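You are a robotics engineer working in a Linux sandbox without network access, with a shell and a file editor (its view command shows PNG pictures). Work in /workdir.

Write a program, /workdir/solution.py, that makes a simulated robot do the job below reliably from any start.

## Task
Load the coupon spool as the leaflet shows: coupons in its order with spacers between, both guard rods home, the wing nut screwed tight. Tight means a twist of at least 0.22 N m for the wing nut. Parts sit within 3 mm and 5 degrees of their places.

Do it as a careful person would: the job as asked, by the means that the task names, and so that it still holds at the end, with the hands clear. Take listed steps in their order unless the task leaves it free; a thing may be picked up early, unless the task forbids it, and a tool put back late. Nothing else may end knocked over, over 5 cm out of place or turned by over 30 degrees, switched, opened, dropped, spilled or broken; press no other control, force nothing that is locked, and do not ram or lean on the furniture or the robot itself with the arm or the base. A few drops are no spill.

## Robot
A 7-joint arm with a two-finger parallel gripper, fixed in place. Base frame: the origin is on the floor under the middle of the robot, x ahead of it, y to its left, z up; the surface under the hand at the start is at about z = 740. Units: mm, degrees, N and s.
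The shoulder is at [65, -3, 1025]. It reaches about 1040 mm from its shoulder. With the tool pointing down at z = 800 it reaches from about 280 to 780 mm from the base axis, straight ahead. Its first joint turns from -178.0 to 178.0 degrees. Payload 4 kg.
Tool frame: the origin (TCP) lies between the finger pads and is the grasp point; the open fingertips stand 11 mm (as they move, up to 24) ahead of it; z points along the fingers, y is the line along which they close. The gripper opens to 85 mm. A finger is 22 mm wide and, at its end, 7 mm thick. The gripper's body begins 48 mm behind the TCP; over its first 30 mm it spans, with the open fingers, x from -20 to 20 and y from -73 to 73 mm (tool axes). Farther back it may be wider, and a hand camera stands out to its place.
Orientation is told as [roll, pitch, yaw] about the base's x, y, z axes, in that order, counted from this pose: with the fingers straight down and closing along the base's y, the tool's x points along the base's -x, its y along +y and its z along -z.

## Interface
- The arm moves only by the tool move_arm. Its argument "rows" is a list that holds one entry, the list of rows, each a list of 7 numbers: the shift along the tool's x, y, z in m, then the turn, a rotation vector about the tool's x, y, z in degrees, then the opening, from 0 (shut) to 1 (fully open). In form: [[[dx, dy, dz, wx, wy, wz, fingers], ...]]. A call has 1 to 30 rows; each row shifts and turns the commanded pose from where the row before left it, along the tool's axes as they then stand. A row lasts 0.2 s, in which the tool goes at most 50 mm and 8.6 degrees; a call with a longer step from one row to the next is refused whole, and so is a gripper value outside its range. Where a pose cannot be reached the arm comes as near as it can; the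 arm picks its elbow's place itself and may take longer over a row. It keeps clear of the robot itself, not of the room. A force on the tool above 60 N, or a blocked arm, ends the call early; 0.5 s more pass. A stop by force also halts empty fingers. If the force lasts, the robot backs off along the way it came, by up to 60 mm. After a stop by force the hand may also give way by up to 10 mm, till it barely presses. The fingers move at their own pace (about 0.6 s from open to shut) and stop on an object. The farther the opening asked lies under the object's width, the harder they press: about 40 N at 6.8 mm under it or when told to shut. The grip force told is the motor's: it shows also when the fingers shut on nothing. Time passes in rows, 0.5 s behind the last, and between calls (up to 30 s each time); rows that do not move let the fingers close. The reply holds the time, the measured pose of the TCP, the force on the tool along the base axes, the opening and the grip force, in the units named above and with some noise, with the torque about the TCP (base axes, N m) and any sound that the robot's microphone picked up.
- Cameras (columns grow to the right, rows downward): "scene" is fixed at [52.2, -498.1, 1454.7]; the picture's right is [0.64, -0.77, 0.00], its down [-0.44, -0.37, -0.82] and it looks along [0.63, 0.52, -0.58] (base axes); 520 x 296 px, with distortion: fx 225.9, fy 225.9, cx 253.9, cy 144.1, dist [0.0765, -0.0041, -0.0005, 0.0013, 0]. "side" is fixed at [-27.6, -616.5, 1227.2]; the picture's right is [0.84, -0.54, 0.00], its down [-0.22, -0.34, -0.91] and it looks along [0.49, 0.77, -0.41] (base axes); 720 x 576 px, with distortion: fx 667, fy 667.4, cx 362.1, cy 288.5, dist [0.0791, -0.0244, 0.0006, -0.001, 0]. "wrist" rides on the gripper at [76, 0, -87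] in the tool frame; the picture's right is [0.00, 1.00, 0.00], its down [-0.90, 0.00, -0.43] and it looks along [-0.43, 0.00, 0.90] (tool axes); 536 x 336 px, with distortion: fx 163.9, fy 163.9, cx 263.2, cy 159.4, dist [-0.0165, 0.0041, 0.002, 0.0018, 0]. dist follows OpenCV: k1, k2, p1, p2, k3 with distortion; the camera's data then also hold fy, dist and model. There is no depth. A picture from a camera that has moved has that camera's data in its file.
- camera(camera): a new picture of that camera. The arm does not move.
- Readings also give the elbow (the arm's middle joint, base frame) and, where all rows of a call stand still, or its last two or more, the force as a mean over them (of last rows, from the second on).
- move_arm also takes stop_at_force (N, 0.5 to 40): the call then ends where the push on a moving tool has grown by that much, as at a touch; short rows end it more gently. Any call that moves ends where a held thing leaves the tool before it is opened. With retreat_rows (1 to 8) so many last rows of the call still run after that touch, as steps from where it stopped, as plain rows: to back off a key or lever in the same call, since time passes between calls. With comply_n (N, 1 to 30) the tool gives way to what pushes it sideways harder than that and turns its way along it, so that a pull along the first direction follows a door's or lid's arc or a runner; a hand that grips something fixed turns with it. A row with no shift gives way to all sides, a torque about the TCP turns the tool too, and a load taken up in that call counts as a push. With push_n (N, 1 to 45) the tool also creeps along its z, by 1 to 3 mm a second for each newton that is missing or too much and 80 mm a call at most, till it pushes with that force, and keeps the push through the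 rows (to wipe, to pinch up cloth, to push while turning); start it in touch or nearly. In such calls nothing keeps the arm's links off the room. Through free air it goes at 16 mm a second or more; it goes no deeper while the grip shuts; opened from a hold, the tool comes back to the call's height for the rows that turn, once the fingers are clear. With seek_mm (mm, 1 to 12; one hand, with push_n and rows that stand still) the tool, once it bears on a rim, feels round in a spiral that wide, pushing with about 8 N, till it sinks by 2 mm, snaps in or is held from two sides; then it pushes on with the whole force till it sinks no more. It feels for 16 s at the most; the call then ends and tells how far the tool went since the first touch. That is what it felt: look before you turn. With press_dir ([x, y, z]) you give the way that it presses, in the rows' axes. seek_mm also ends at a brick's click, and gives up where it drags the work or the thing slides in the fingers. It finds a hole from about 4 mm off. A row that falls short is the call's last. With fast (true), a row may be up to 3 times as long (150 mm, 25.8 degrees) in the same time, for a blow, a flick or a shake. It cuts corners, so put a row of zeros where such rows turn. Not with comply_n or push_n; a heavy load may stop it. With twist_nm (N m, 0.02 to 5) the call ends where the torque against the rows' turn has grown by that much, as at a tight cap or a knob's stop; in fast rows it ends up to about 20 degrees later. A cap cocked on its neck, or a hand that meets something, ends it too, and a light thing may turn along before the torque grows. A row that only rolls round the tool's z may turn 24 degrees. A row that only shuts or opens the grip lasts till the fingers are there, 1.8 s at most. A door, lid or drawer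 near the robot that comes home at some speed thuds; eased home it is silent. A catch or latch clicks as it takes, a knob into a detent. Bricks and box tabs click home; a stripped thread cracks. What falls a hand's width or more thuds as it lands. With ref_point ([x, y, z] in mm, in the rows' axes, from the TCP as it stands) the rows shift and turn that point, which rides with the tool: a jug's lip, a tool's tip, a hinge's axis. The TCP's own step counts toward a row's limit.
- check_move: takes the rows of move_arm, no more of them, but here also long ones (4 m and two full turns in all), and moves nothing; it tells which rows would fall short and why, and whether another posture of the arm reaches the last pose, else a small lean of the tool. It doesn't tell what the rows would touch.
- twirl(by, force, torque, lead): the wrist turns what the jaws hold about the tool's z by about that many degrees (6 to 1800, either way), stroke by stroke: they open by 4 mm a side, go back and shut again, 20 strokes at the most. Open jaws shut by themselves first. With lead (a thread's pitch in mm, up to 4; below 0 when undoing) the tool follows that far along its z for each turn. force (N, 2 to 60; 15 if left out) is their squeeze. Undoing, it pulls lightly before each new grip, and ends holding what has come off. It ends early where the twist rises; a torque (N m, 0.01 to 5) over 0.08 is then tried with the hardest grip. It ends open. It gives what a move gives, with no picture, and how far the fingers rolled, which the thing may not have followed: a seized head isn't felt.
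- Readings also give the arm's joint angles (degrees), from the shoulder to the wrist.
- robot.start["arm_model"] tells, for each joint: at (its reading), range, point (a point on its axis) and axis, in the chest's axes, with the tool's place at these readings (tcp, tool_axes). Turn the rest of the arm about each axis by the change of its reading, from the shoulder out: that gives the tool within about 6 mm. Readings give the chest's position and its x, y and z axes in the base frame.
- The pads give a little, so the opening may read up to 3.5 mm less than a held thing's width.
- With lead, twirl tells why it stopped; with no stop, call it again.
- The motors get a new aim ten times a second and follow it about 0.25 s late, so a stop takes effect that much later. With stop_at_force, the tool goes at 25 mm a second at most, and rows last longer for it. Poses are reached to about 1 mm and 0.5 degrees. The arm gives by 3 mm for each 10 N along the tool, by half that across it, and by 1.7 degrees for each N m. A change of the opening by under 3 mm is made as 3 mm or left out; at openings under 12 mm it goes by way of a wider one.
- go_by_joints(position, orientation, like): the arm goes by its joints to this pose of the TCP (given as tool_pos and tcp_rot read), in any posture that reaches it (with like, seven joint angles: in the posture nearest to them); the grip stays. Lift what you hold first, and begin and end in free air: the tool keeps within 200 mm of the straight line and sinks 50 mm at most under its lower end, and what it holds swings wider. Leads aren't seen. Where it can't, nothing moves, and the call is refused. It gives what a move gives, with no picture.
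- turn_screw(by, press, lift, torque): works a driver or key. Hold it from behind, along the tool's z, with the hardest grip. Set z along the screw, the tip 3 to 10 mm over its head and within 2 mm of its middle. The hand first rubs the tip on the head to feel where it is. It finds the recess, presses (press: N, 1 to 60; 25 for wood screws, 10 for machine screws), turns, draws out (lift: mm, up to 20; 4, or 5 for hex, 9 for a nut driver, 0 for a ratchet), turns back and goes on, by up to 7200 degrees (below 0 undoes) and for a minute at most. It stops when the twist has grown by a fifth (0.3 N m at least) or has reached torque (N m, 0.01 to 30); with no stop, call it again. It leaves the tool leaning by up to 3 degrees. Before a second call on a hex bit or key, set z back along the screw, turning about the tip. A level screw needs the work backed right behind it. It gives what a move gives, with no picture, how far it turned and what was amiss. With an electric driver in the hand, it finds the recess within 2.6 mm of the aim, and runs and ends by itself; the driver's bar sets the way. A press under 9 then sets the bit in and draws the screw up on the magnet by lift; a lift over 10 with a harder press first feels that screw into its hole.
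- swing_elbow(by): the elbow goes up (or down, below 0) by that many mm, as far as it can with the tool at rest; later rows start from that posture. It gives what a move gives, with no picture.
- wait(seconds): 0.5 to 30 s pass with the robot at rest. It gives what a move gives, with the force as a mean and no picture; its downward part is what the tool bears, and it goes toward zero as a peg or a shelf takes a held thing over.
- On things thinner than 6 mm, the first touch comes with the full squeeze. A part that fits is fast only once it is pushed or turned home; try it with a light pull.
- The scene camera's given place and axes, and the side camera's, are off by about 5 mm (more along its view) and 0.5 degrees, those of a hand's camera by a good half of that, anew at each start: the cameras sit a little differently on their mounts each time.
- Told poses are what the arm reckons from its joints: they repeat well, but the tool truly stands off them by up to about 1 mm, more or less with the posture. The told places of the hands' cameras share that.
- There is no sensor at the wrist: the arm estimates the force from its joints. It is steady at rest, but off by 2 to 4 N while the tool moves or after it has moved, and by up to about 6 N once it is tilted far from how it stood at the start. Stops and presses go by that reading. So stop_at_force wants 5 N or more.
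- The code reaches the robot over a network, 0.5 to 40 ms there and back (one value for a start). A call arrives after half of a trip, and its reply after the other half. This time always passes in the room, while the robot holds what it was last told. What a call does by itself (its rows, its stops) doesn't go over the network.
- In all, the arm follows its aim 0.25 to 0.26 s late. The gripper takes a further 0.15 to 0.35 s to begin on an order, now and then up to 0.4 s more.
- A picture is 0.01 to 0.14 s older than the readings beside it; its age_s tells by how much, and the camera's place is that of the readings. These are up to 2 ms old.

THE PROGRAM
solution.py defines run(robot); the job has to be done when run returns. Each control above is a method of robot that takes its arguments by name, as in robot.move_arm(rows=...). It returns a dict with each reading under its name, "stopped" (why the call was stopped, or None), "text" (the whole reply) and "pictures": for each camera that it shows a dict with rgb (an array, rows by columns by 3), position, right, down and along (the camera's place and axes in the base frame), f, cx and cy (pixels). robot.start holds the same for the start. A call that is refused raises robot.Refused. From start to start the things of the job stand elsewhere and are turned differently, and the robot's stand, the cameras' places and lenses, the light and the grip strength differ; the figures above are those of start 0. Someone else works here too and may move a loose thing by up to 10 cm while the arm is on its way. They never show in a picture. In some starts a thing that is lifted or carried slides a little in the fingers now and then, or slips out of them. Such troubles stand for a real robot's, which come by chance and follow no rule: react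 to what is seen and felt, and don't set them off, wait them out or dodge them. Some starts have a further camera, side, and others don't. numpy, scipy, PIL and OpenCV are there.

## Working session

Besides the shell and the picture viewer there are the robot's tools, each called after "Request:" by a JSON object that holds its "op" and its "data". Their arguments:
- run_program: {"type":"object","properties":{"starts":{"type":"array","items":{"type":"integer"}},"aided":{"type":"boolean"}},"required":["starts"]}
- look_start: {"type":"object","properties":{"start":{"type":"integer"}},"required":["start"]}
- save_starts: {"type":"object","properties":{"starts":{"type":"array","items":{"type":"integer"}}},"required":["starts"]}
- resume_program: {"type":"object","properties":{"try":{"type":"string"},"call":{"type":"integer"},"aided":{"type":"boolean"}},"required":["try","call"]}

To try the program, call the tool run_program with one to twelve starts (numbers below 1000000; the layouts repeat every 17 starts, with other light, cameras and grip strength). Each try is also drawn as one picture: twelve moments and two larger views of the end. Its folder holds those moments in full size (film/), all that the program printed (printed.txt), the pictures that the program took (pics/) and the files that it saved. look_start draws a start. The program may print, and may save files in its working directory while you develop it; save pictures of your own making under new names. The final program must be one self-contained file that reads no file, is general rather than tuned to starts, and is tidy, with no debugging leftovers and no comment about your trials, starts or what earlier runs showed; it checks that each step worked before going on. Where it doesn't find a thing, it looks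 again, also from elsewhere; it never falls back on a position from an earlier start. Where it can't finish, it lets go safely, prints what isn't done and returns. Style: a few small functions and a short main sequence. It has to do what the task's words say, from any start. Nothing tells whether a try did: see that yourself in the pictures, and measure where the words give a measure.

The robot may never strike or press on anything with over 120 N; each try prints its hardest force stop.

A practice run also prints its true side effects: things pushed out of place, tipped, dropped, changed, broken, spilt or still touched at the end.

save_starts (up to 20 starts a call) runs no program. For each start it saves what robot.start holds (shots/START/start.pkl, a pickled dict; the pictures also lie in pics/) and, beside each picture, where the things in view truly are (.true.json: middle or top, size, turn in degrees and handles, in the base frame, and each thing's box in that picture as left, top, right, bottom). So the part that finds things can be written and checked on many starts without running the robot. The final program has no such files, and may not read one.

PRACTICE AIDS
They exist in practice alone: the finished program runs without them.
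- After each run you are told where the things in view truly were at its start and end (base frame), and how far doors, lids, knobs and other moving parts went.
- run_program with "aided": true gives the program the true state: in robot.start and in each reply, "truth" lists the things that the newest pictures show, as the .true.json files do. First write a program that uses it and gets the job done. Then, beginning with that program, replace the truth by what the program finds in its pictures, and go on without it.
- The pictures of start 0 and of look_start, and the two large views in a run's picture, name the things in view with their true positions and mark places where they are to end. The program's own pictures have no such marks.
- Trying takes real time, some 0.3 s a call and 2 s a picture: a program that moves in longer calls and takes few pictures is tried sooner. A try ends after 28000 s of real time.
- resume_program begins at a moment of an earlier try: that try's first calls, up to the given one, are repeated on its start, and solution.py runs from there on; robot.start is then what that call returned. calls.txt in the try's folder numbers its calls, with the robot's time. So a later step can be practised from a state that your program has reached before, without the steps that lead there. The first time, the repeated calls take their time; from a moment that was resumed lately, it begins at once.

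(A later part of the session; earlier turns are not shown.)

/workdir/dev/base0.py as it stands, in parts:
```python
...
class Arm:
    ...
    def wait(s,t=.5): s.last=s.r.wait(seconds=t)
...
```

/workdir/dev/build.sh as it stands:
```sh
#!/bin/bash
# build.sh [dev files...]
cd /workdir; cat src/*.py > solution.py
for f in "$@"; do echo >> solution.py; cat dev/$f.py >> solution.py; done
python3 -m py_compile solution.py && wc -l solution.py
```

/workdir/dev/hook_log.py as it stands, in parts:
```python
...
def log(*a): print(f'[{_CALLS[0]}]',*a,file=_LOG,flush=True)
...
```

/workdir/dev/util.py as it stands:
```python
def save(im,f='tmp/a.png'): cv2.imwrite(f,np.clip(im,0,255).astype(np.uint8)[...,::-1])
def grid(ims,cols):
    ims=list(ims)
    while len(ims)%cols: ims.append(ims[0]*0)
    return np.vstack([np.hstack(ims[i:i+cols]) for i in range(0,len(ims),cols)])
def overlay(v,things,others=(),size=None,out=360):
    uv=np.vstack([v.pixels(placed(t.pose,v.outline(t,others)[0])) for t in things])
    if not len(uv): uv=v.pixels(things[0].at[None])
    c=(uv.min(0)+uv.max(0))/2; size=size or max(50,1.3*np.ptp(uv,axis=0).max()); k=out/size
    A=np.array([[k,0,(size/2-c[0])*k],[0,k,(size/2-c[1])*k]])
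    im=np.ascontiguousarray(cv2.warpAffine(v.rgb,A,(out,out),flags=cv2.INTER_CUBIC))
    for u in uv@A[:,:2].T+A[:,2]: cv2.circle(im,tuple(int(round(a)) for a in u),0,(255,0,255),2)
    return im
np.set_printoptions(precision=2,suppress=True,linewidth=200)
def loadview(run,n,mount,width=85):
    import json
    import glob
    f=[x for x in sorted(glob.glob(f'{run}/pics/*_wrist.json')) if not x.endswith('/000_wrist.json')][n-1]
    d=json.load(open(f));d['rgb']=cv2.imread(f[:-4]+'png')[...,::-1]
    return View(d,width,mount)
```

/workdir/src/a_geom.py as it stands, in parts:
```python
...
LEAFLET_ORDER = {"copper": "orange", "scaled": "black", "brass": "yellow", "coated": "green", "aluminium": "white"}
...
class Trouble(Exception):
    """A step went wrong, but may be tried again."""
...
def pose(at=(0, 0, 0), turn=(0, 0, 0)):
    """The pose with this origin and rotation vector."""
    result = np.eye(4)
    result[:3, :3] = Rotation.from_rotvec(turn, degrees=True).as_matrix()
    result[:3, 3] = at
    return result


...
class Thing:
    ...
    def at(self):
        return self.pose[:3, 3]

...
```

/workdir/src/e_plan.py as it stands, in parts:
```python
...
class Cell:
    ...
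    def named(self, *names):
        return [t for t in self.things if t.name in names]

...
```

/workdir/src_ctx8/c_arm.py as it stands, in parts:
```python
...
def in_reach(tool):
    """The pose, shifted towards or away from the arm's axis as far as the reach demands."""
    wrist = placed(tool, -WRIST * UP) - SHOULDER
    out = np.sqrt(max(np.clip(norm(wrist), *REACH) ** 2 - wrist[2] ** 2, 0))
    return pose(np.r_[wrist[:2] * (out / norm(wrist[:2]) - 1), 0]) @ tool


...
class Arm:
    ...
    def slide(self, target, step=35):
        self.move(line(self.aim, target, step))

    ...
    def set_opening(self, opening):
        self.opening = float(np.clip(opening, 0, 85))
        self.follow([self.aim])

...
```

```bash
cd /workdir; head -c 600 runs/034_start69/log.txt; echo; cat dev/st.py dev/hook_drop.py dev/hook_log.py
```

```text
[0] STATE /workdir/runs/033_start69/state_238.pkl 0.2246067977499792
[238] > fit_part rod False
[238] > pick rod
[238] > plan_grip rod
[238] < plan_grip (16, array([0., 0., 9.]), 0, 16, 16, 0)
[239]     mv 13  [750.5, 270.7, 946.8] [0.1, 16.0, -160.7] F [-0.1, 3.3, 1.4] T -0.12 w 55.9 0.0 j [20, 55, -4, 40, 4, 70, -4] t 370.6 
[240]   q rod 0.92 at [755.28 271.68 874.  ] tilt 0.0 yaw -70.8 err [ 1.28 -0.32 -1.  ] true tilt 1 yaw 108.0 
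[240]   q holder 0.45 at [757.45 243.5  740.  ] tilt 0.0 yaw -71.9 err [-3.55 -0.5  -0.  ] true tilt 0 yaw -72.0 
[241]     mv 2  [750.8, 270.0, 934.5] [0.1, 16
SPAN=(100,300); SEED=2; HAZARD={n:0 for n in STEPS}|{'nut':0.75}
# stages a drop near the spool in some carries (test of recovery only)
import random
DROP={'dist':0,'rng':None}
HAZARD=globals().get('HAZARD',{})
_fp=fit_part
def fit_part(cell,name,again):
    if DROP['rng'] is None: DROP['rng']=random.Random(str(cell.arm.robot.start['tool_pos'])+str(cell.mount)+str(globals().get('SEED',0)))
    if not again:
        R=DROP['rng']; DROP['dist']=R.uniform(*globals().get('SPAN',(15,140))) if R.random()<HAZARD.get(name,1 if name in('bar','rod','nut') else .3) else 0
    r=_fp(cell,name,again)
    log('DONE',name,'again' if again else ''); return r
_follow=Arm.follow
def follow(self,path,**o):
    cell=_CELL[0]
    if cell and cell.held and DROP['dist'] and len(path)>1 and self.opening<cell.grip.hold.width:
        near=[k for k,p in enumerate(path) if norm(((p@cell.held.pose)[:3,3]-cell.base.at)[:2])<DROP['dist'] and p[2,3]>BENCH+140]
        if near:
            k=near[0]; DROP['dist']=0; w=cell.grip.hold.width+8
            if k>28: _follow(self,path[:k-5],**o); path=path[k-5:]; k=5
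            rows,passed=self.rows(path[:k+1])
            for r in rows[0][max(0,k-1):]: r[6]=w/85
            self.reading,self.aim=self.robot.move_arm(rows=rows,**o),passed[-1]
            self.opening=w; self.reading=self.robot.wait(seconds=1)
            log('PRINT DROP',cell.held.name,'at',self.tool[:3,3].round(),'from base',(self.tool[:2,3]-cell.base.at[:2]).round()); cell.held=None
            raise Trouble('staged')
    return _follow(self,path,**o)
Arm.follow=follow
import pickle,time,os,traceback
exec(open('/workdir/dev/util.py').read())
_TILES=[];_N=[0];_CALLS=[0];_LOG=open('log.txt','w');_QUIET=[0];_PICS=[];_TRUTH=[None];_CELL=[None]
def log(*a): print(f'[{_CALLS[0]}]',*a,file=_LOG,flush=True)
_print=print
def print(*a,**k):
    if 'file' not in k: log('PRINT',*a)
    _print(*a,**k)
def _err(thing):
    if not _TRUTH[0]: return ''
    c=[t for t in _TRUTH[0] if (t['name'].split()[0] if t['name'].endswith('coupon') else t['name'].split()[-1])==thing.name]
    if not c: return 'no truth'
    pts=np.vstack([s.points for s in thing.kind.solids]); mid=placed(thing.pose,(pts.min(0)+pts.max(0))/2)
    t=min(c,key=lambda t:norm(np.array(t['centre'])-mid))
    return f"err {mid-t['centre']} true tilt {t['tilt']} yaw {t['yaw']}"
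_quality=quality
def quality(thing,views,others):
    q=_quality(thing,views,others)
    if not _QUIET[0]:
        im=overlay(views[-1],[thing],others,out=240); cv2.putText(im,f'{_CALLS[0]} {thing.name} {q:.2f}',(3,14),0,.45,(255,255,0),1); _TILES.append(im)
        log(f'  q {thing.name} {q:.2f} at',thing.at,'tilt %.1f yaw %.1f'%(np.degrees(np.arccos(thing.pose[2,2].clip(-1,1))),bearing(thing.pose[:3,0])),_err(thing),'HELD' if thing in views[-1].load else '')
    return q
_find_things=find_things
def find_things(views,masks,names,known=()):
    _QUIET[0]+=1
    try: F=_find_things(views,masks,names,known)
    finally: _QUIET[0]-=1
    log('found',' '.join(f'{t.name}{t.at.round().astype(int).tolist()}{"" if t.upright else "L"}' for t in F),'MISSING' if len(F)<len(names) else '')
    return F
def _traced(name):
    f=globals()[name]
    def g(cell,*a):
        _CELL[0]=cell
        if name in('fit_part','tighten','check_rods'): save_state(cell,f'{_CALLS[0]}')
        log('>',name,*[getattr(x,'name',x) for x in a if not isinstance(x,(list,np.ndarray,View))])
        r=f(cell,*a)
        if r is not None and not isinstance(r,np.ndarray): log('<',name,(r.hold.width,r.hold.frame[:3,3],*r[1:]) if isinstance(r,Grip) else r)
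        return r
    globals()[name]=g
for _n in 'check_rods level_bar straighten_rod nudge survey pick rearrange turn_bar put_back line_up lower confirm fit_part tighten stroke plan_grip let_go'.split():
    if _n in globals(): _traced(_n)
class Counted:
    def __init__(s,r): s._r=r; s.start=r.start
    def __getattr__(s,k):
        f=getattr(s._r,k)
        if k=='Refused': return f
        def g(**a):
            r=f(**a); _CALLS[0]+=1
            if k=='camera':
                _TRUTH[0]=r.get('truth'); c=_CELL[0]
                p=r['pictures']['wrist']
                _PICS.append(dict(call=_CALLS[0],pic={**p,'rgb':cv2.imencode('.png',p['rgb'])[1]},width=c and c.arm.width,truth=_TRUTH[0],held=c and c.held and (c.held.name,c.held.pose.copy()),things=c and [(t.name,t.pose.copy()) for t in c.things],mount=c and c.mount.copy()))
            elif k=='wait': log('    wait T',r['wrist_torque'],'F',r['wrist_force'])
            elif k!='check_move':
                if k=='swing_elbow' and 0: return r
                log('    mv',len(a['rows'][0]) if 'rows' in a else k,{x:y for x,y in a.items() if x!='rows'} or '',r['tool_pos'],r['tcp_rot'],'F',r['wrist_force'],'T',r['wrist_torque'][2],'w',r['width'],r['grip_force'],'j',np.round(r['joint angles']).astype(int).tolist(),'t',r['time'],('STOP '+r['stopped']) if r['stopped'] else '')
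                if 'sound' in r['text'] or 'hear' in r['text']: log('  TEXT',[l for l in r['text'].split('\n') if 'sound' in l or 'hear' in l])
            return r
        return g
def save_state(cell,tag):
    a=cell.arm; T=lambda t:(t.name,t.pose)
    pickle.dump(dict(mount=cell.mount,aim=a.aim,opening=a.opening,calls=_CALLS[0],loose=[T(t) for t in cell.loose],fitted=[(t.name,p) for t,p in cell.fitted.items()],held=cell.held and T(cell.held),grip=cell.held and ([h is cell.grip.hold for h in cell.held.kind.holds].index(True),*cell.grip[1:]),origin=cell.origin,free=cell.free,clutter=None if cell.clutter is None else np.packbits(cell.clutter),reading={k:v for k,v in a.reading.items() if k not in('pictures','truth')}),open(f'state_{tag}.pkl','wb'))
def load_state(robot,f):
    d=pickle.load(open(f,'rb')); robot.start={**d['reading'],**robot.start}; cell=Cell(robot); a=cell.arm
    cell.mount[:]=d['mount'];a.aim=d['aim'];a.opening=d['opening'];_CALLS[0]=d['calls']
    cell.loose=[Thing(n,p) for n,p in d['loose']];cell.fitted={Thing(n,p):p for n,p in d['fitted']};follow_base(cell)
    cell.held=d['held'] and Thing(*d['held']); cell.grip=d['grip'] and Grip(cell.held.kind.holds[d['grip'][0]],*d['grip'][1:]); cell.origin=d['origin']; cell.free=d.get('free',[])
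    cell.clutter=None if d['clutter'] is None else np.unpackbits(d['clutter'])[:MAP_CELLS[...,0].size].reshape(MAP_CELLS.shape[:2])>0
    return cell
def verdict(robot):
    T=robot.camera(camera='wrist').get('truth')
    if not T: return
    B=[t for t in T if t['name']=='spool base']
    if not B: return log('VERDICT no base')
    b=B[0]; F=inv(pose((*b['centre'][:2],0),b['yaw']*UP)); on=[]
    for t in T:
        p=placed(F,t['centre'])
        if t is not b and norm(p[:2])<75 and p[2]>760: on.append((p[2],t['name'].split()[0][:3] if 'coupon' in t['name'] else t['name'].split()[-1][:3],p,t))
    out=[]
    for z,n,p,t in sorted(on,key=lambda o:(o[1]=='rod',o[0])):
        off=norm(p[:2]-(np.sign(p[0])*60*(n=='rod'),0))
        out.append(f'{n}{z:.0f}'+(f'/{off:.1f}' if off>1.7 or n=='rod' else '')+(f't{t["tilt"]}' if t['tilt']>1 else '')+(f'y{wrap(t["yaw"]-b["yaw"],180):.0f}' if n=='bar' else ''))
    log('VERDICT',' '.join(out),'base',b['centre'],b['yaw'])
_run=run
def run(robot):
    try: robot=Counted(robot); _run(robot); verdict(robot)
    except Exception: log(traceback.format_exc()); raise
    finally:
        for i in range(0,len(_TILES),40): cv2.imwrite(f'tiles{i//40}.jpg',np.clip(grid(_TILES[i:i+40],8),0,255).astype(np.uint8)[...,::-1])
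        pickle.dump(_PICS,open('pics.pkl','wb'))
```

```bash
cd /workdir; cp -r src src_ctx9
cat > dev/hook_drop2.py <<'E'
# stages a drop of a coupon over a neighbour on the board (test of recovery only)
import random
DROP={'left':2,'rng':None,'done':set()}
_pick=pick
def pick(cell,thing):
    _pick(cell,thing)
    if DROP['rng'] is None: DROP['rng']=random.Random(str(cell.arm.robot.start['tool_pos'])+str(cell.mount))
    R=DROP['rng']; others=cell.named(*LEAFLET_ORDER); others=[t for t in others if t in cell.loose]
    if thing.name in LEAFLET_ORDER and others and DROP['left'] and thing.name not in DROP['done']:
        DROP['done'].add(thing.name)
        if R.random()>.6: return
        DROP['left']-=1
        t=min(others,key=lambda t:norm(t.at-thing.at)+R.uniform(0,60)); a=R.uniform(0,6.28); d=R.uniform(0,42)
        here=(cell.arm.aim@cell.held.pose)[:3,3]; to=np.r_[t.at[:2]+d*np.array([np.cos(a),np.sin(a)]),here[2]+R.uniform(0,90)]
        cell.arm.slide(in_reach(pose(to-here)@cell.arm.aim))
        cell.arm.set_opening(60); cell.arm.reading=cell.arm.robot.wait(seconds=1)
        log('PRINT DROP',thing.name,'over',t.name,round(d),'z',to[2].round()); cell.held=None
        raise Trouble('staged')
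E
dev/build.sh hook_log hook_drop2
```

```text
1578 solution.py
```

Request:
{"op": "run_program", "data": {"starts": [180,181,182,183,184,185,186,187,188,189], "aided": true}}

```text
start 180: the program ran to its end; ended at 1796 s after 1100 calls; force stops 0; side effects: none; picture: runs/047_start180/film.png
truly, at the start (base frame, mm): spool base middle [417.0, 342.0, 817.0], turned 28.0 degrees; copper disc coupon middle [195.0, 380.0, 764.0], turned 132.0 degrees; spool spacer middle [381.0, 118.0, 747.0], turned 124.0 degrees; scaled disc coupon middle [231.0, 528.0, 764.0], turned 132.0 degrees; spool spacer middle [451.0, 116.0, 747.0], turned 145.0 degrees; brass disc coupon middle [106.0, 415.0, 764.0], turned 132.0 degrees; spool spacer middle [418.0, 74.0, 747.0], turned 136.0 degrees; coated disc coupon middle [257.0, 436.0, 764.0], turned 132.0 degrees; spool spacer middle [497.0, 219.0, 747.0], turned -62.0 degrees; aluminium disc coupon middle [169.0, 472.0, 764.0], turned 132.0 degrees; spool spacer middle [516.0, 177.0, 747.0], turned -128.0 degrees; top bar middle [302.0, 205.0, 745.0], turned 81.0 degrees; guard rod middle [643.0, 221.0, 818.0], turned 98.0 degrees; guard rod middle [651.0, 161.0, 818.0], turned 98.0 degrees; wing nut middle [479.0, 274.0, 752.0], turned 37.0 degrees; coupon peg board middle [197.0, 440.0, 754.0], turned -48.0 degrees
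truly, at the end (base frame, mm): spool base middle [416.0, 343.0, 817.0], turned 26.0 degrees; copper disc coupon middle [416.0, 343.0, 773.0], turned -100.0 degrees; spool spacer middle [416.0, 342.0, 820.0], turned 159.0 degrees; scaled disc coupon middle [417.0, 342.0, 792.0], turned 102.0 degrees; spool spacer middle [417.0, 343.0, 839.0], turned 168.0 degrees; brass disc coupon middle [416.0, 343.0, 811.0], turned -22.0 degrees; spool spacer middle [416.0, 342.0, 858.0], turned -170.0 degrees; coated disc coupon middle [416.0, 343.0, 830.0], turned 101.0 degrees; spool spacer middle [417.0, 343.0, 783.0], turned -95.0 degrees; aluminium disc coupon middle [416.0, 343.0, 849.0], turned 151.0 degrees; spool spacer middle [417.0, 342.0, 802.0], turned -111.0 degrees; top bar middle [416.0, 343.0, 870.0], turned 25.0 degrees; guard rod middle [470.0, 368.0, 819.0], turned 116.0 degrees; guard rod middle [362.0, 317.0, 819.0], turned 143.0 degrees; wing nut middle [416.0, 343.0, 887.0], turned -68.0 degrees; coupon peg board middle [197.0, 440.0, 754.0], turned -48.0 degrees
Trouble with the copper: staged
Trouble with the copper: the fingers met something beside the copper
Trouble with the brass: staged
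Trouble with the aluminium: the aluminium was not found
Trouble with the aluminium: the aluminium was not found
Trouble with the aluminium: the aluminium was not gripped squarely
Trouble with the aluminium: the aluminium was not found
Trouble with the nut: the part slipped out of the fingers
Trouble with the nut: the part slipped out of the fingers
Trouble with the nut: the nut was not gripped squarely
Trouble with the nut: the part slipped out of the fingers
The spool is loaded and its nut is tight.

start 181: the program ran to its end; ended at 845 s after 472 calls; force stops 0; side effects: none; picture: runs/047_start181/film.png
truly, at the start (base frame, mm): spool base middle [384.0, 365.0, 817.0], turned -76.0 degrees; copper disc coupon middle [210.0, 425.0, 764.0], turned 136.0 degrees; spool spacer middle [354.0, 140.0, 747.0], turned 142.0 degrees; scaled disc coupon middle [236.0, 575.0, 764.0], turned 136.0 degrees; spool spacer middle [385.0, 112.0, 747.0], turned 134.0 degrees; brass disc coupon middle [119.0, 454.0, 764.0], turned 136.0 degrees; spool spacer middle [493.0, 92.0, 747.0], turned -62.0 degrees; coated disc coupon middle [269.0, 485.0, 764.0], turned 136.0 degrees; spool spacer middle [403.0, 195.0, 747.0], turned 142.0 degrees; aluminium disc coupon middle [177.0, 514.0, 764.0], turned 136.0 degrees; spool spacer middle [443.0, 118.0, 747.0], turned 140.0 degrees; top bar middle [290.0, 286.0, 745.0], turned 134.0 degrees; guard rod middle [547.0, 173.0, 818.0], turned 141.0 degrees; guard rod middle [594.0, 136.0, 818.0], turned 141.0 degrees; wing nut middle [485.0, 290.0, 752.0], turned 62.0 degrees; rod holder middle [569.0, 154.0, 760.0], turned -39.0 degrees
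truly, at the end (base frame, mm): spool base middle [384.0, 365.0, 817.0], turned -76.0 degrees; copper disc coupon middle [383.0, 365.0, 778.0], turned 73.0 degrees; spool spacer middle [384.0, 366.0, 807.0], turned -153.0 degrees; scaled disc coupon middle [384.0, 366.0, 797.0], turned 102.0 degrees; spool spacer middle [385.0, 112.0, 747.0], turned 134.0 degrees; brass disc coupon middle [384.0, 365.0, 773.0], turned 75.0 degrees; spool spacer middle [493.0, 92.0, 747.0], turned -62.0 degrees; coated disc coupon middle [268.0, 485.0, 764.0], turned 136.0 degrees; spool spacer middle [383.0, 365.0, 788.0], turned 166.0 degrees; aluminium disc coupon middle [177.0, 514.0, 764.0], turned 136.0 degrees; spool spacer middle [443.0, 118.0, 747.0], turned 140.0 degrees; top bar middle [290.0, 286.0, 745.0], turned 134.0 degrees; guard rod middle [547.0, 173.0, 818.0], turned 141.0 degrees; guard rod middle [594.0, 136.0, 818.0], turned 141.0 degrees; wing nut middle [485.0, 290.0, 752.0], turned 62.0 degrees; leaflet middle [522.0, 581.0, 873.0], turned -32.0 degrees
Trouble with the copper: staged
Trouble with the brass: the brass was not found
Trouble with the brass: the brass was not found
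Trouble with the brass: the brass was not found
Trouble with the brass: the brass was not found
Trouble with the brass: the brass was not found
Trouble with the brass: the brass was not found
Trouble with the brass: the brass was not found
Trouble with the brass: the brass was not found
Trouble with the brass: the brass was not found
Trouble with the brass: the brass was not found
Not done: brass, spacer, coated, spacer, aluminium, spacer, bar, rod, rod, nut, tightening, rod check; the brass could not be done.

start 182: the program ran to its end; ended at 1098 s after 582 calls; force stops 0; side effects: none; picture: runs/047_start182/film.png
truly, at the start (base frame, mm): spool base middle [501.0, 475.0, 817.0], turned 30.0 degrees; copper disc coupon middle [259.0, 564.0, 764.0], turned 120.0 degrees; spool spacer middle [522.0, 353.0, 747.0], turned -21.0 degrees; scaled disc coupon middle [324.0, 702.0, 764.0], turned 120.0 degrees; spool spacer middle [475.0, 201.0, 747.0], turned 157.0 degrees; brass disc coupon middle [179.0, 617.0, 764.0], turned 120.0 degrees; spool spacer middle [636.0, 204.0, 747.0], turned 149.0 degrees; coated disc coupon middle [331.0, 606.0, 764.0], turned 120.0 degrees; spool spacer middle [457.0, 248.0, 747.0], turned 156.0 degrees; aluminium disc coupon middle [252.0, 659.0, 764.0], turned 120.0 degrees; spool spacer middle [549.0, 234.0, 747.0], turned 154.0 degrees; top bar middle [339.0, 349.0, 745.0], turned 139.0 degrees; guard rod middle [643.0, 356.0, 818.0], turned 109.0 degrees; guard rod middle [662.0, 299.0, 818.0], turned 109.0 degrees; wing nut middle [540.0, 296.0, 752.0], turned 27.0 degrees; coupon peg board middle [273.0, 622.0, 754.0], turned -60.0 degrees
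truly, at the end (base frame, mm): spool base middle [501.0, 475.0, 817.0], turned 30.0 degrees; copper disc coupon middle [501.0, 475.0, 773.0], turned 119.0 degrees; spool spacer middle [501.0, 475.0, 783.0], turned -10.0 degrees; scaled disc coupon middle [501.0, 475.0, 792.0], turned 90.0 degrees; spool spacer middle [501.0, 475.0, 840.0], turned 172.0 degrees; brass disc coupon middle [501.0, 475.0, 811.0], turned 91.0 degrees; spool spacer middle [636.0, 204.0, 747.0], turned 149.0 degrees; coated disc coupon middle [501.0, 475.0, 830.0], turned -30.0 degrees; spool spacer middle [502.0, 475.0, 802.0], turned 131.0 degrees; aluminium disc coupon middle [249.0, 666.0, 767.0], turned 113.0 degrees; spool spacer middle [501.0, 474.0, 821.0], turned 165.0 degrees; top bar middle [339.0, 349.0, 745.0], turned 139.0 degrees; guard rod middle [643.0, 356.0, 818.0], turned 109.0 degrees; guard rod middle [662.0, 299.0, 818.0], turned 109.0 degrees; wing nut middle [540.0, 296.0, 752.0], turned 27.0 degrees; leaflet middle [571.0, 723.0, 873.0], turned -46.0 degrees
Trouble with the copper: staged
Trouble with the copper: staged
Trouble with the aluminium: the aluminium was not found
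Trouble with the aluminium: the aluminium was not found
Trouble with the aluminium: the aluminium was not found
Trouble with the aluminium: the aluminium was not found
Trouble with the aluminium: the aluminium was not found
Trouble with the aluminium: the aluminium was not found
Trouble with the aluminium: the aluminium was not found
Trouble with the aluminium: the aluminium was not found
Trouble with the aluminium: the aluminium was not found
Trouble with the aluminium: the aluminium was not found
Not done: aluminium, spacer, bar, rod, rod, nut, tightening, rod check; the aluminium could not be done.

start 183: the program ran to its end; ended at 1244 s after 804 calls; force stops 0; side effects: none; picture: runs/047_start183/film.png
truly, at the start (base frame, mm): spool base middle [523.0, -38.0, 817.0], turned 126.0 degrees; copper disc coupon middle [402.0, 147.0, 764.0], turned 108.0 degrees; spool spacer middle [443.0, -162.0, 747.0], turned -92.0 degrees; scaled disc coupon middle [497.0, 267.0, 764.0], turned 108.0 degrees; spool spacer middle [255.0, -169.0, 747.0], turned 92.0 degrees; brass disc coupon middle [336.0, 216.0, 764.0], turned 108.0 degrees; spool spacer middle [281.0, -222.0, 747.0], turned 57.0 degrees; coated disc coupon middle [482.0, 172.0, 764.0], turned 108.0 degrees; spool spacer middle [370.0, -164.0, 747.0], turned 128.0 degrees; aluminium disc coupon middle [416.0, 241.0, 764.0], turned 108.0 degrees; spool spacer middle [448.0, -217.0, 747.0], turned 165.0 degrees; top bar middle [318.0, -53.0, 745.0], turned 73.0 degrees; guard rod middle [611.0, -290.0, 818.0], turned 53.0 degrees; guard rod middle [574.0, -338.0, 818.0], turned 53.0 degrees; wing nut middle [539.0, -222.0, 752.0], turned 5.0 degrees; rod holder middle [592.0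, -312.0, 760.0], turned -127.0 degrees
truly, at the end (base frame, mm): spool base middle [523.0, -38.0, 817.0], turned 117.0 degrees; copper disc coupon middle [523.0, -37.0, 773.0], turned 126.0 degrees; spool spacer middle [522.0, -37.0, 783.0], turned -80.0 degrees; scaled disc coupon middle [522.0, -38.0, 792.0], turned 163.0 degrees; spool spacer middle [523.0, -38.0, 839.0], turned 116.0 degrees; brass disc coupon middle [523.0, -38.0, 811.0], turned -19.0 degrees; spool spacer middle [522.0, -38.0, 858.0], turned 81.0 degrees; coated disc coupon middle [523.0, -38.0, 830.0], turned 168.0 degrees; spool spacer middle [523.0, -38.0, 820.0], turned 129.0 degrees; aluminium disc coupon middle [523.0, -38.0, 849.0], turned 57.0 degrees; spool spacer middle [522.0, -38.0, 801.0], turned 172.0 degrees; top bar middle [523.0, -37.0, 870.0], turned 116.0 degrees; guard rod middle [550.0, -91.0, 819.0], turned 57.0 degrees; guard rod middle [497.0, 16.0, 819.0], turned 78.0 degrees; wing nut middle [523.0, -38.0, 887.0], turned -155.0 degrees; coupon peg board middle [430.0, 201.0, 754.0], turned -73.0 degrees
Trouble with the copper: staged
Trouble with the scaled: staged
Trouble with the brass: the brass is not where it was
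Trouble with the brass: the brass is not where it was
The spool is loaded and its nut is tight.

start 184: the program ran to its end; ended at 768 s after 391 calls; force stops 0; side effects: none; picture: runs/047_start184/film.png
truly, at the start (base frame, mm): spool base middle [420.0, 415.0, 817.0], turned 119.0 degrees; copper disc coupon middle [259.0, 515.0, 764.0], turned 143.0 degrees; spool spacer middle [379.0, 243.0, 747.0], turned 103.0 degrees; scaled disc coupon middle [267.0, 668.0, 764.0], turned 143.0 degrees; spool spacer middle [378.0, 175.0, 747.0], turned -54.0 degrees; brass disc coupon middle [165.0, 534.0, 764.0], turned 143.0 degrees; spool spacer middle [602.0, 103.0, 747.0], turned 126.0 degrees; coated disc coupon middle [310.0, 582.0, 764.0], turned 143.0 degrees; spool spacer middle [419.0, 191.0, 747.0], turned -133.0 degrees; aluminium disc coupon middle [216.0, 601.0, 764.0], turned 143.0 degrees; spool spacer middle [623.0, 175.0, 747.0], turned 150.0 degrees; top bar middle [154.0, 378.0, 745.0], turned 141.0 degrees; guard rod middle [684.0, 319.0, 818.0], turned 115.0 degrees; guard rod middle [710.0, 264.0, 818.0], turned 115.0 degrees; wing nut middle [560.0, 230.0, 749.0], turned -173.0 degrees; coupon peg board middle [250.0, 575.0, 754.0], turned -37.0 degrees
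truly, at the end (base frame, mm): spool base middle [420.0, 415.0, 817.0], turned 119.0 degrees; copper disc coupon middle [358.0, 536.0, 742.0], turned 123.0 degrees; spool spacer middle [379.0, 243.0, 747.0], turned 103.0 degrees; scaled disc coupon middle [267.0, 668.0, 764.0], turned 143.0 degrees; spool spacer middle [378.0, 175.0, 747.0], turned -54.0 degrees; brass disc coupon middle [165.0, 534.0, 764.0], turned 143.0 degrees; spool spacer middle [602.0, 103.0, 747.0], turned 126.0 degrees; coated disc coupon middle [370.0, 555.0, 747.0], turned -15.0 degrees; spool spacer middle [419.0, 191.0, 747.0], turned -133.0 degrees; aluminium disc coupon middle [216.0, 601.0, 764.0], turned 143.0 degrees; spool spacer middle [623.0, 175.0, 747.0], turned 150.0 degrees; top bar middle [154.0, 378.0, 745.0], turned 141.0 degrees; guard rod middle [684.0, 319.0, 818.0], turned 115.0 degrees; guard rod middle [710.0, 264.0, 818.0], turned 115.0 degrees; wing nut middle [560.0, 230.0, 749.0], turned -173.0 degrees; coupon peg board middle [250.0, 575.0, 754.0], turned -37.0 degrees
Trouble with the copper: staged
Trouble with the copper: the copper was not found
Trouble with the copper: the copper was not found
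Trouble with the copper: the copper was not found
Trouble with the copper: the copper was not found
Trouble with the copper: the copper was not gripped squarely
Trouble with the copper: the fingers met something beside the copper
Trouble with the copper: the fingers met something beside the copper
Trouble with the copper: the fingers met something beside the copper
Trouble with the copper: the fingers met something beside the copper
Not done: copper, spacer, scaled, spacer, brass, spacer, coated, spacer, aluminium, spacer, bar, rod, rod, nut, tightening, rod check; the copper could not be done.

start 185: the program ran to its end; ended at 896 s after 467 calls; force stops 0; side effects: none; picture: runs/047_start185/film.png
truly, at the start (base frame, mm): spool base middle [471.0, 432.0, 817.0], turned 23.0 degrees; copper disc coupon middle [247.0, 532.0, 764.0], turned 114.0 degrees; spool spacer middle [394.0, 155.0, 747.0], turned 103.0 degrees; scaled disc coupon middle [327.0, 662.0, 764.0], turned 114.0 degrees; spool spacer middle [488.0, 122.0, 747.0], turned 141.0 degrees; brass disc coupon middle [174.0, 593.0, 764.0], turned 114.0 degrees; spool spacer middle [566.0, 210.0, 747.0], turned 89.0 degrees; coated disc coupon middle [324.0, 566.0, 764.0], turned 114.0 degrees; spool spacer middle [465.0, 212.0, 747.0], turned 153.0 degrees; aluminium disc coupon middle [250.0, 627.0, 764.0], turned 114.0 degrees; spool spacer middle [580.0, 132.0, 747.0], turned 159.0 degrees; top bar middle [328.0, 295.0, 745.0], turned -87.0 degrees; guard rod middle [702.0, 280.0, 818.0], turned 96.0 degrees; guard rod middle [708.0, 221.0, 818.0], turned 96.0 degrees; wing nut middle [496.0, 270.0, 749.0], turned -137.0 degrees; rod holder middle [704.0, 251.0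, 760.0], turned -84.0 degrees
truly, at the end (base frame, mm): spool base middle [471.0, 432.0, 817.0], turned 23.0 degrees; copper disc coupon middle [471.0, 432.0, 773.0], turned 86.0 degrees; spool spacer middle [394.0, 155.0, 747.0], turned 103.0 degrees; scaled disc coupon middle [167.0, 661.0, 742.0], turned 139.0 degrees; spool spacer middle [488.0, 122.0, 747.0], turned 141.0 degrees; brass disc coupon middle [174.0, 593.0, 764.0], turned 114.0 degrees; spool spacer middle [566.0, 210.0, 747.0], turned 89.0 degrees; coated disc coupon middle [324.0, 566.0, 764.0], turned 114.0 degrees; spool spacer middle [471.0, 432.0, 783.0], turned 169.0 degrees; aluminium disc coupon middle [189.0, 679.0, 747.0], turned 54.0 degrees; spool spacer middle [580.0, 132.0, 747.0], turned 159.0 degrees; top bar middle [328.0, 295.0, 745.0], turned -87.0 degrees; guard rod middle [702.0, 280.0, 818.0], turned 96.0 degrees; guard rod middle [708.0, 221.0, 818.0], turned 96.0 degrees; wing nut middle [496.0, 270.0, 749.0], turned -137.0 degrees; coupon peg board middle [268.0, 588.0, 754.0], turned -66.0 degrees
Trouble with the scaled: staged
Trouble with the scaled: the scaled was not gripped squarely
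Trouble with the scaled: the scaled was not gripped squarely
Trouble with the scaled: the scaled was not gripped squarely
Trouble with the scaled: the scaled was not gripped squarely
Trouble with the scaled: the scaled was not gripped squarely
Trouble with the scaled: the fingers met something beside the scaled
Trouble with the scaled: the fingers met something beside the scaled
Trouble with the scaled: the fingers met something beside the scaled
Trouble with the scaled: the scaled was not gripped squarely
Not done: scaled, spacer, brass, spacer, coated, spacer, aluminium, spacer, bar, rod, rod, nut, tightening, rod check; the scaled could not be done.

start 186: the program ran to its end; ended at 726 s after 375 calls; force stops 0; side effects: none; picture: runs/047_start186/film.png
truly, at the start (base frame, mm): spool base middle [447.0, 522.0, 817.0], turned -70.0 degrees; copper disc coupon middle [229.0, 570.0, 764.0], turned 139.0 degrees; spool spacer middle [427.0, 308.0, 747.0], turned 164.0 degrees; scaled disc coupon middle [246.0, 721.0, 764.0], turned 139.0 degrees; spool spacer middle [418.0, 186.0, 747.0], turned 146.0 degrees; brass disc coupon middle [136.0, 594.0, 764.0], turned 139.0 degrees; spool spacer middle [589.0, 134.0, 747.0], turned 143.0 degrees; coated disc coupon middle [283.0, 633.0, 764.0], turned 139.0 degrees; spool spacer middle [328.0, 249.0, 747.0], turned 138.0 degrees; aluminium disc coupon middle [191.0, 658.0, 764.0], turned 139.0 degrees; spool spacer middle [481.0, 336.0, 747.0], turned 128.0 degrees; top bar middle [341.0, 397.0, 745.0], turned -156.0 degrees; guard rod middle [597.0, 306.0, 818.0], turned 164.0 degrees; guard rod middle [654.0, 289.0, 818.0], turned 164.0 degrees; wing nut middle [578.0, 419.0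, 752.0], turned 36.0 degrees; rod holder middle [624.0, 297.0, 760.0], turned -16.0 degrees
truly, at the end (base frame, mm): spool base middle [447.0, 522.0, 817.0], turned -70.0 degrees; copper disc coupon middle [349.0, 624.0, 748.0], turned 129.0 degrees; spool spacer middle [427.0, 308.0, 747.0], turned 164.0 degrees; scaled disc coupon middle [246.0, 719.0, 764.0], turned 138.0 degrees; spool spacer middle [418.0, 186.0, 747.0], turned 146.0 degrees; brass disc coupon middle [134.0, 593.0, 764.0], turned 138.0 degrees; spool spacer middle [589.0, 134.0, 747.0], turned 143.0 degrees; coated disc coupon middle [282.0, 630.0, 764.0], turned 138.0 degrees; spool spacer middle [328.0, 249.0, 747.0], turned 138.0 degrees; aluminium disc coupon middle [190.0, 656.0, 764.0], turned 138.0 degrees; spool spacer middle [481.0, 336.0, 747.0], turned 128.0 degrees; top bar middle [341.0, 397.0, 745.0], turned -156.0 degrees; guard rod middle [597.0, 306.0, 818.0], turned 164.0 degrees; guard rod middle [654.0, 289.0, 818.0], turned 164.0 degrees; wing nut middle [578.0, 419.0, 752.0], turned 36.0 degrees; coupon peg board middle [222.0, 628.0, 754.0], turned -42.0 degrees
Trouble with the copper: staged
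Trouble with the copper: the copper was not found
Trouble with the copper: the copper was not found
Trouble with the copper: the copper was not found
Trouble with the copper: the copper was not gripped squarely
Trouble with the copper: the copper was not gripped squarely
Trouble with the copper: the copper was not found
Trouble with the copper: the copper was not gripped squarely
Trouble with the copper: the copper was not found
Trouble with the copper: the copper was not gripped squarely
Not done: copper, spacer, scaled, spacer, brass, spacer, coated, spacer, aluminium, spacer, bar, rod, rod, nut, tightening, rod check; the copper could not be done.

start 187: the program ran to its end; ended at 1922 s after 1130 calls; force stops 0; side effects: none; picture: runs/047_start187/film.png
truly, at the start (base frame, mm): spool base middle [475.0, 111.0, 817.0], turned -95.0 degrees; copper disc coupon middle [442.0, 294.0, 764.0], turned 98.0 degrees; spool spacer middle [302.0, 62.0, 747.0], turned 104.0 degrees; scaled disc coupon middle [554.0, 397.0, 764.0], turned 98.0 degrees; spool spacer middle [364.0, 30.0, 747.0], turned 80.0 degrees; brass disc coupon middle [388.0, 373.0, 764.0], turned 98.0 degrees; spool spacer middle [283.0, -127.0, 747.0], turned 113.0 degrees; coated disc coupon middle [525.0, 305.0, 764.0], turned 98.0 degrees; spool spacer middle [288.0, -57.0, 747.0], turned 94.0 degrees; aluminium disc coupon middle [471.0, 385.0, 764.0], turned 98.0 degrees; spool spacer middle [424.0, -128.0, 747.0], turned -120.0 degrees; top bar middle [572.0, 23.0, 745.0], turned -94.0 degrees; guard rod middle [499.0, -121.0, 818.0], turned 80.0 degrees; guard rod middle [489.0, -180.0, 818.0], turned 80.0 degrees; wing nut middle [425.0, -26.0, 752.0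], turned -6.0 degrees; coupon peg board middle [477.0, 342.0, 754.0], turned -82.0 degrees
truly, at the end (base frame, mm): spool base middle [477.0, 111.0, 817.0], turned -102.0 degrees; copper disc coupon middle [477.0, 111.0, 773.0], turned 65.0 degrees; spool spacer middle [477.0, 111.0, 801.0], turned 91.0 degrees; scaled disc coupon middle [477.0, 112.0, 792.0], turned 62.0 degrees; spool spacer middle [476.0, 112.0, 783.0], turned 88.0 degrees; brass disc coupon middle [477.0, 111.0, 811.0], turned 56.0 degrees; spool spacer middle [477.0, 111.0, 858.0], turned 143.0 degrees; coated disc coupon middle [477.0, 111.0, 830.0], turned -31.0 degrees; spool spacer middle [477.0, 111.0, 839.0], turned 29.0 degrees; aluminium disc coupon middle [477.0, 111.0, 849.0], turned -1.0 degrees; spool spacer middle [477.0, 111.0, 820.0], turned 41.0 degrees; top bar middle [477.0, 111.0, 870.0], turned -103.0 degrees; guard rod middle [463.0, 53.0, 819.0], turned 87.0 degrees; guard rod middle [490.0, 170.0, 819.0], turned 120.0 degrees; wing nut middle [477.0, 111.0, 887.0], turned -42.0 degrees; coupon peg board middle [476.0, 342.0, 754.0], turned -82.0 degrees
Trouble with the copper: staged
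Trouble with the copper: the fingers met something beside the copper
Trouble with the copper: the fingers met something beside the copper
Trouble with the copper: the fingers met something beside the copper
Trouble with the coated: staged
Trouble with the coated: the coated was not gripped squarely
Trouble with the coated: the part slipped out of the fingers
Trouble with the coated: the part slipped out of the fingers
Trouble with the coated: the part slipped out of the fingers
Trouble with the coated: the part slipped out of the fingers
Trouble with the coated: the fingers met something beside the coated
Trouble with the spacer: the part slipped out of the fingers
The spool is loaded and its nut is tight.

start 188: the program ran to its end; ended at 1210 s after 670 calls; force stops 0; side effects: none; picture: runs/047_start188/film.png
truly, at the start (base frame, mm): spool base middle [468.0, 369.0, 817.0], turned 54.0 degrees; copper disc coupon middle [305.0, 532.0, 764.0], turned 104.0 degrees; spool spacer middle [487.0, 127.0, 747.0], turned 100.0 degrees; scaled disc coupon middle [406.0, 647.0, 764.0], turned 104.0 degrees; spool spacer middle [614.0, 225.0, 747.0], turned 105.0 degrees; brass disc coupon middle [243.0, 605.0, 764.0], turned 104.0 degrees; spool spacer middle [701.0, 122.0, 747.0], turned 148.0 degrees; coated disc coupon middle [387.0, 553.0, 764.0], turned 104.0 degrees; spool spacer middle [649.0, 277.0, 747.0], turned 143.0 degrees; aluminium disc coupon middle [325.0, 626.0, 764.0], turned 104.0 degrees; spool spacer middle [560.0, 279.0, 747.0], turned 159.0 degrees; top bar middle [381.0, 254.0, 745.0], turned 135.0 degrees; guard rod middle [754.0, 272.0, 818.0], turned 108.0 degrees; guard rod middle [772.0, 215.0, 818.0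], turned 108.0 degrees; wing nut middle [576.0, 357.0, 752.0], turned 26.0 degrees; coupon peg board middle [335.0, 585.0, 754.0], turned -76.0 degrees
truly, at the end (base frame, mm): spool base middle [468.0, 369.0, 817.0], turned 54.0 degrees; copper disc coupon middle [468.0, 369.0, 773.0], turned 76.0 degrees; spool spacer middle [467.0, 369.0, 840.0], turned 128.0 degrees; scaled disc coupon middle [468.0, 369.0, 792.0], turned -157.0 degrees; spool spacer middle [467.0, 369.0, 821.0], turned 129.0 degrees; brass disc coupon middle [468.0, 370.0, 811.0], turned 65.0 degrees; spool spacer middle [701.0, 122.0, 747.0], turned 148.0 degrees; coated disc coupon middle [467.0, 369.0, 830.0], turned 83.0 degrees; spool spacer middle [467.0, 369.0, 802.0], turned 155.0 degrees; aluminium disc coupon middle [339.0, 497.0, 751.0], turned 99.0 degrees; spool spacer middle [467.0, 369.0, 783.0], turned 161.0 degrees; top bar middle [381.0, 254.0, 745.0], turned 135.0 degrees; guard rod middle [754.0, 272.0, 818.0], turned 108.0 degrees; guard rod middle [772.0, 215.0, 818.0], turned 108.0 degrees; wing nut middle [576.0, 357.0, 752.0], turned 26.0 degrees; coupon peg board middle [335.0, 584.0, 754.0], turned -76.0 degrees
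Trouble with the scaled: staged
Trouble with the scaled: the scaled was not gripped squarely
Trouble with the scaled: the scaled was not gripped squarely
Trouble with the brass: staged
Trouble with the aluminium: the aluminium was not found
Trouble with the aluminium: the aluminium was not found
Trouble with the aluminium: the aluminium was not found
Trouble with the aluminium: the aluminium was not found
Trouble with the aluminium: the aluminium was not found
Trouble with the aluminium: the aluminium was not found
Trouble with the aluminium: the aluminium was not found
Trouble with the aluminium: the aluminium was not found
Trouble with the aluminium: the aluminium was not found
Trouble with the aluminium: the aluminium was not found
Not done: aluminium, spacer, bar, rod, rod, nut, tightening, rod check; the aluminium could not be done.

start 189: the program ran to its end; ended at 781 s after 367 calls; force stops 0; side effects: none; picture: runs/047_start189/film.png
truly, at the start (base frame, mm): spool base middle [634.0, 19.0, 817.0], turned 166.0 degrees; copper disc coupon middle [565.0, 293.0, 764.0], turned 82.0 degrees; spool spacer middle [445.0, -60.0, 747.0], turned -13.0 degrees; scaled disc coupon middle [701.0, 362.0, 764.0], turned 82.0 degrees; spool spacer middle [493.0, -72.0, 747.0], turned 102.0 degrees; brass disc coupon middle [534.0, 384.0, 764.0], turned 82.0 degrees; spool spacer middle [590.0, -254.0, 747.0], turned 104.0 degrees; coated disc coupon middle [648.0, 282.0, 764.0], turned 82.0 degrees; spool spacer middle [536.0, -114.0, 747.0], turned 85.0 degrees; aluminium disc coupon middle [618.0, 373.0, 764.0], turned 82.0 degrees; spool spacer middle [606.0, -168.0, 747.0], turned 115.0 degrees; top bar middle [445.0, 79.0,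 745.0], turned 99.0 degrees; guard rod middle [710.0, -198.0, 818.0], turned 90.0 degrees; guard rod middle [710.0, -258.0, 818.0], turned 90.0 degrees; wing nut middle [646.0, -107.0, 752.0], turned 6.0 degrees; coupon peg board middle [612.0, 330.0, 754.0], turned -98.0 degrees
truly, at the end (base frame, mm): spool base middle [634.0, 19.0, 817.0], turned 166.0 degrees; copper disc coupon middle [480.0, 351.0, 750.0], turned 82.0 degrees; spool spacer middle [445.0, -60.0, 747.0], turned -13.0 degrees; scaled disc coupon middle [697.0, 362.0, 764.0], turned 82.0 degrees; spool spacer middle [493.0, -72.0, 747.0], turned 102.0 degrees; brass disc coupon middle [531.0, 385.0, 764.0], turned 82.0 degrees; spool spacer middle [590.0, -254.0, 747.0], turned 104.0 degrees; coated disc coupon middle [644.0, 283.0, 764.0], turned 82.0 degrees; spool spacer middle [536.0, -114.0, 747.0], turned 85.0 degrees; aluminium disc coupon middle [614.0, 374.0, 764.0], turned 82.0 degrees; spool spacer middle [606.0, -168.0, 747.0], turned 115.0 degrees; top bar middle [445.0, 79.0, 745.0], turned 99.0 degrees; guard rod middle [710.0, -198.0, 818.0], turned 90.0 degrees; guard rod middle [710.0, -258.0, 818.0], turned 90.0 degrees; wing nut middle [646.0, -107.0, 752.0], turned 6.0 degrees; leaflet middle [896.0, 74.0, 873.0], turned -89.0 degrees
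Trouble with the copper: staged
Trouble with the copper: the copper is not where it was
Trouble with the copper: the copper was not found
Trouble with the copper: the copper was not gripped squarely
Trouble with the copper: the copper was not found
Trouble with the copper: the copper was not found
Trouble with the copper: the copper was not found
Trouble with the copper: the copper was not found
Trouble with the copper: the copper was not found
Trouble with the copper: the copper was not found
Not done: copper, spacer, scaled, spacer, brass, spacer, coated, spacer, aluminium, spacer, bar, rod, rod, nut, tightening, rod check; the copper could not be done.
```

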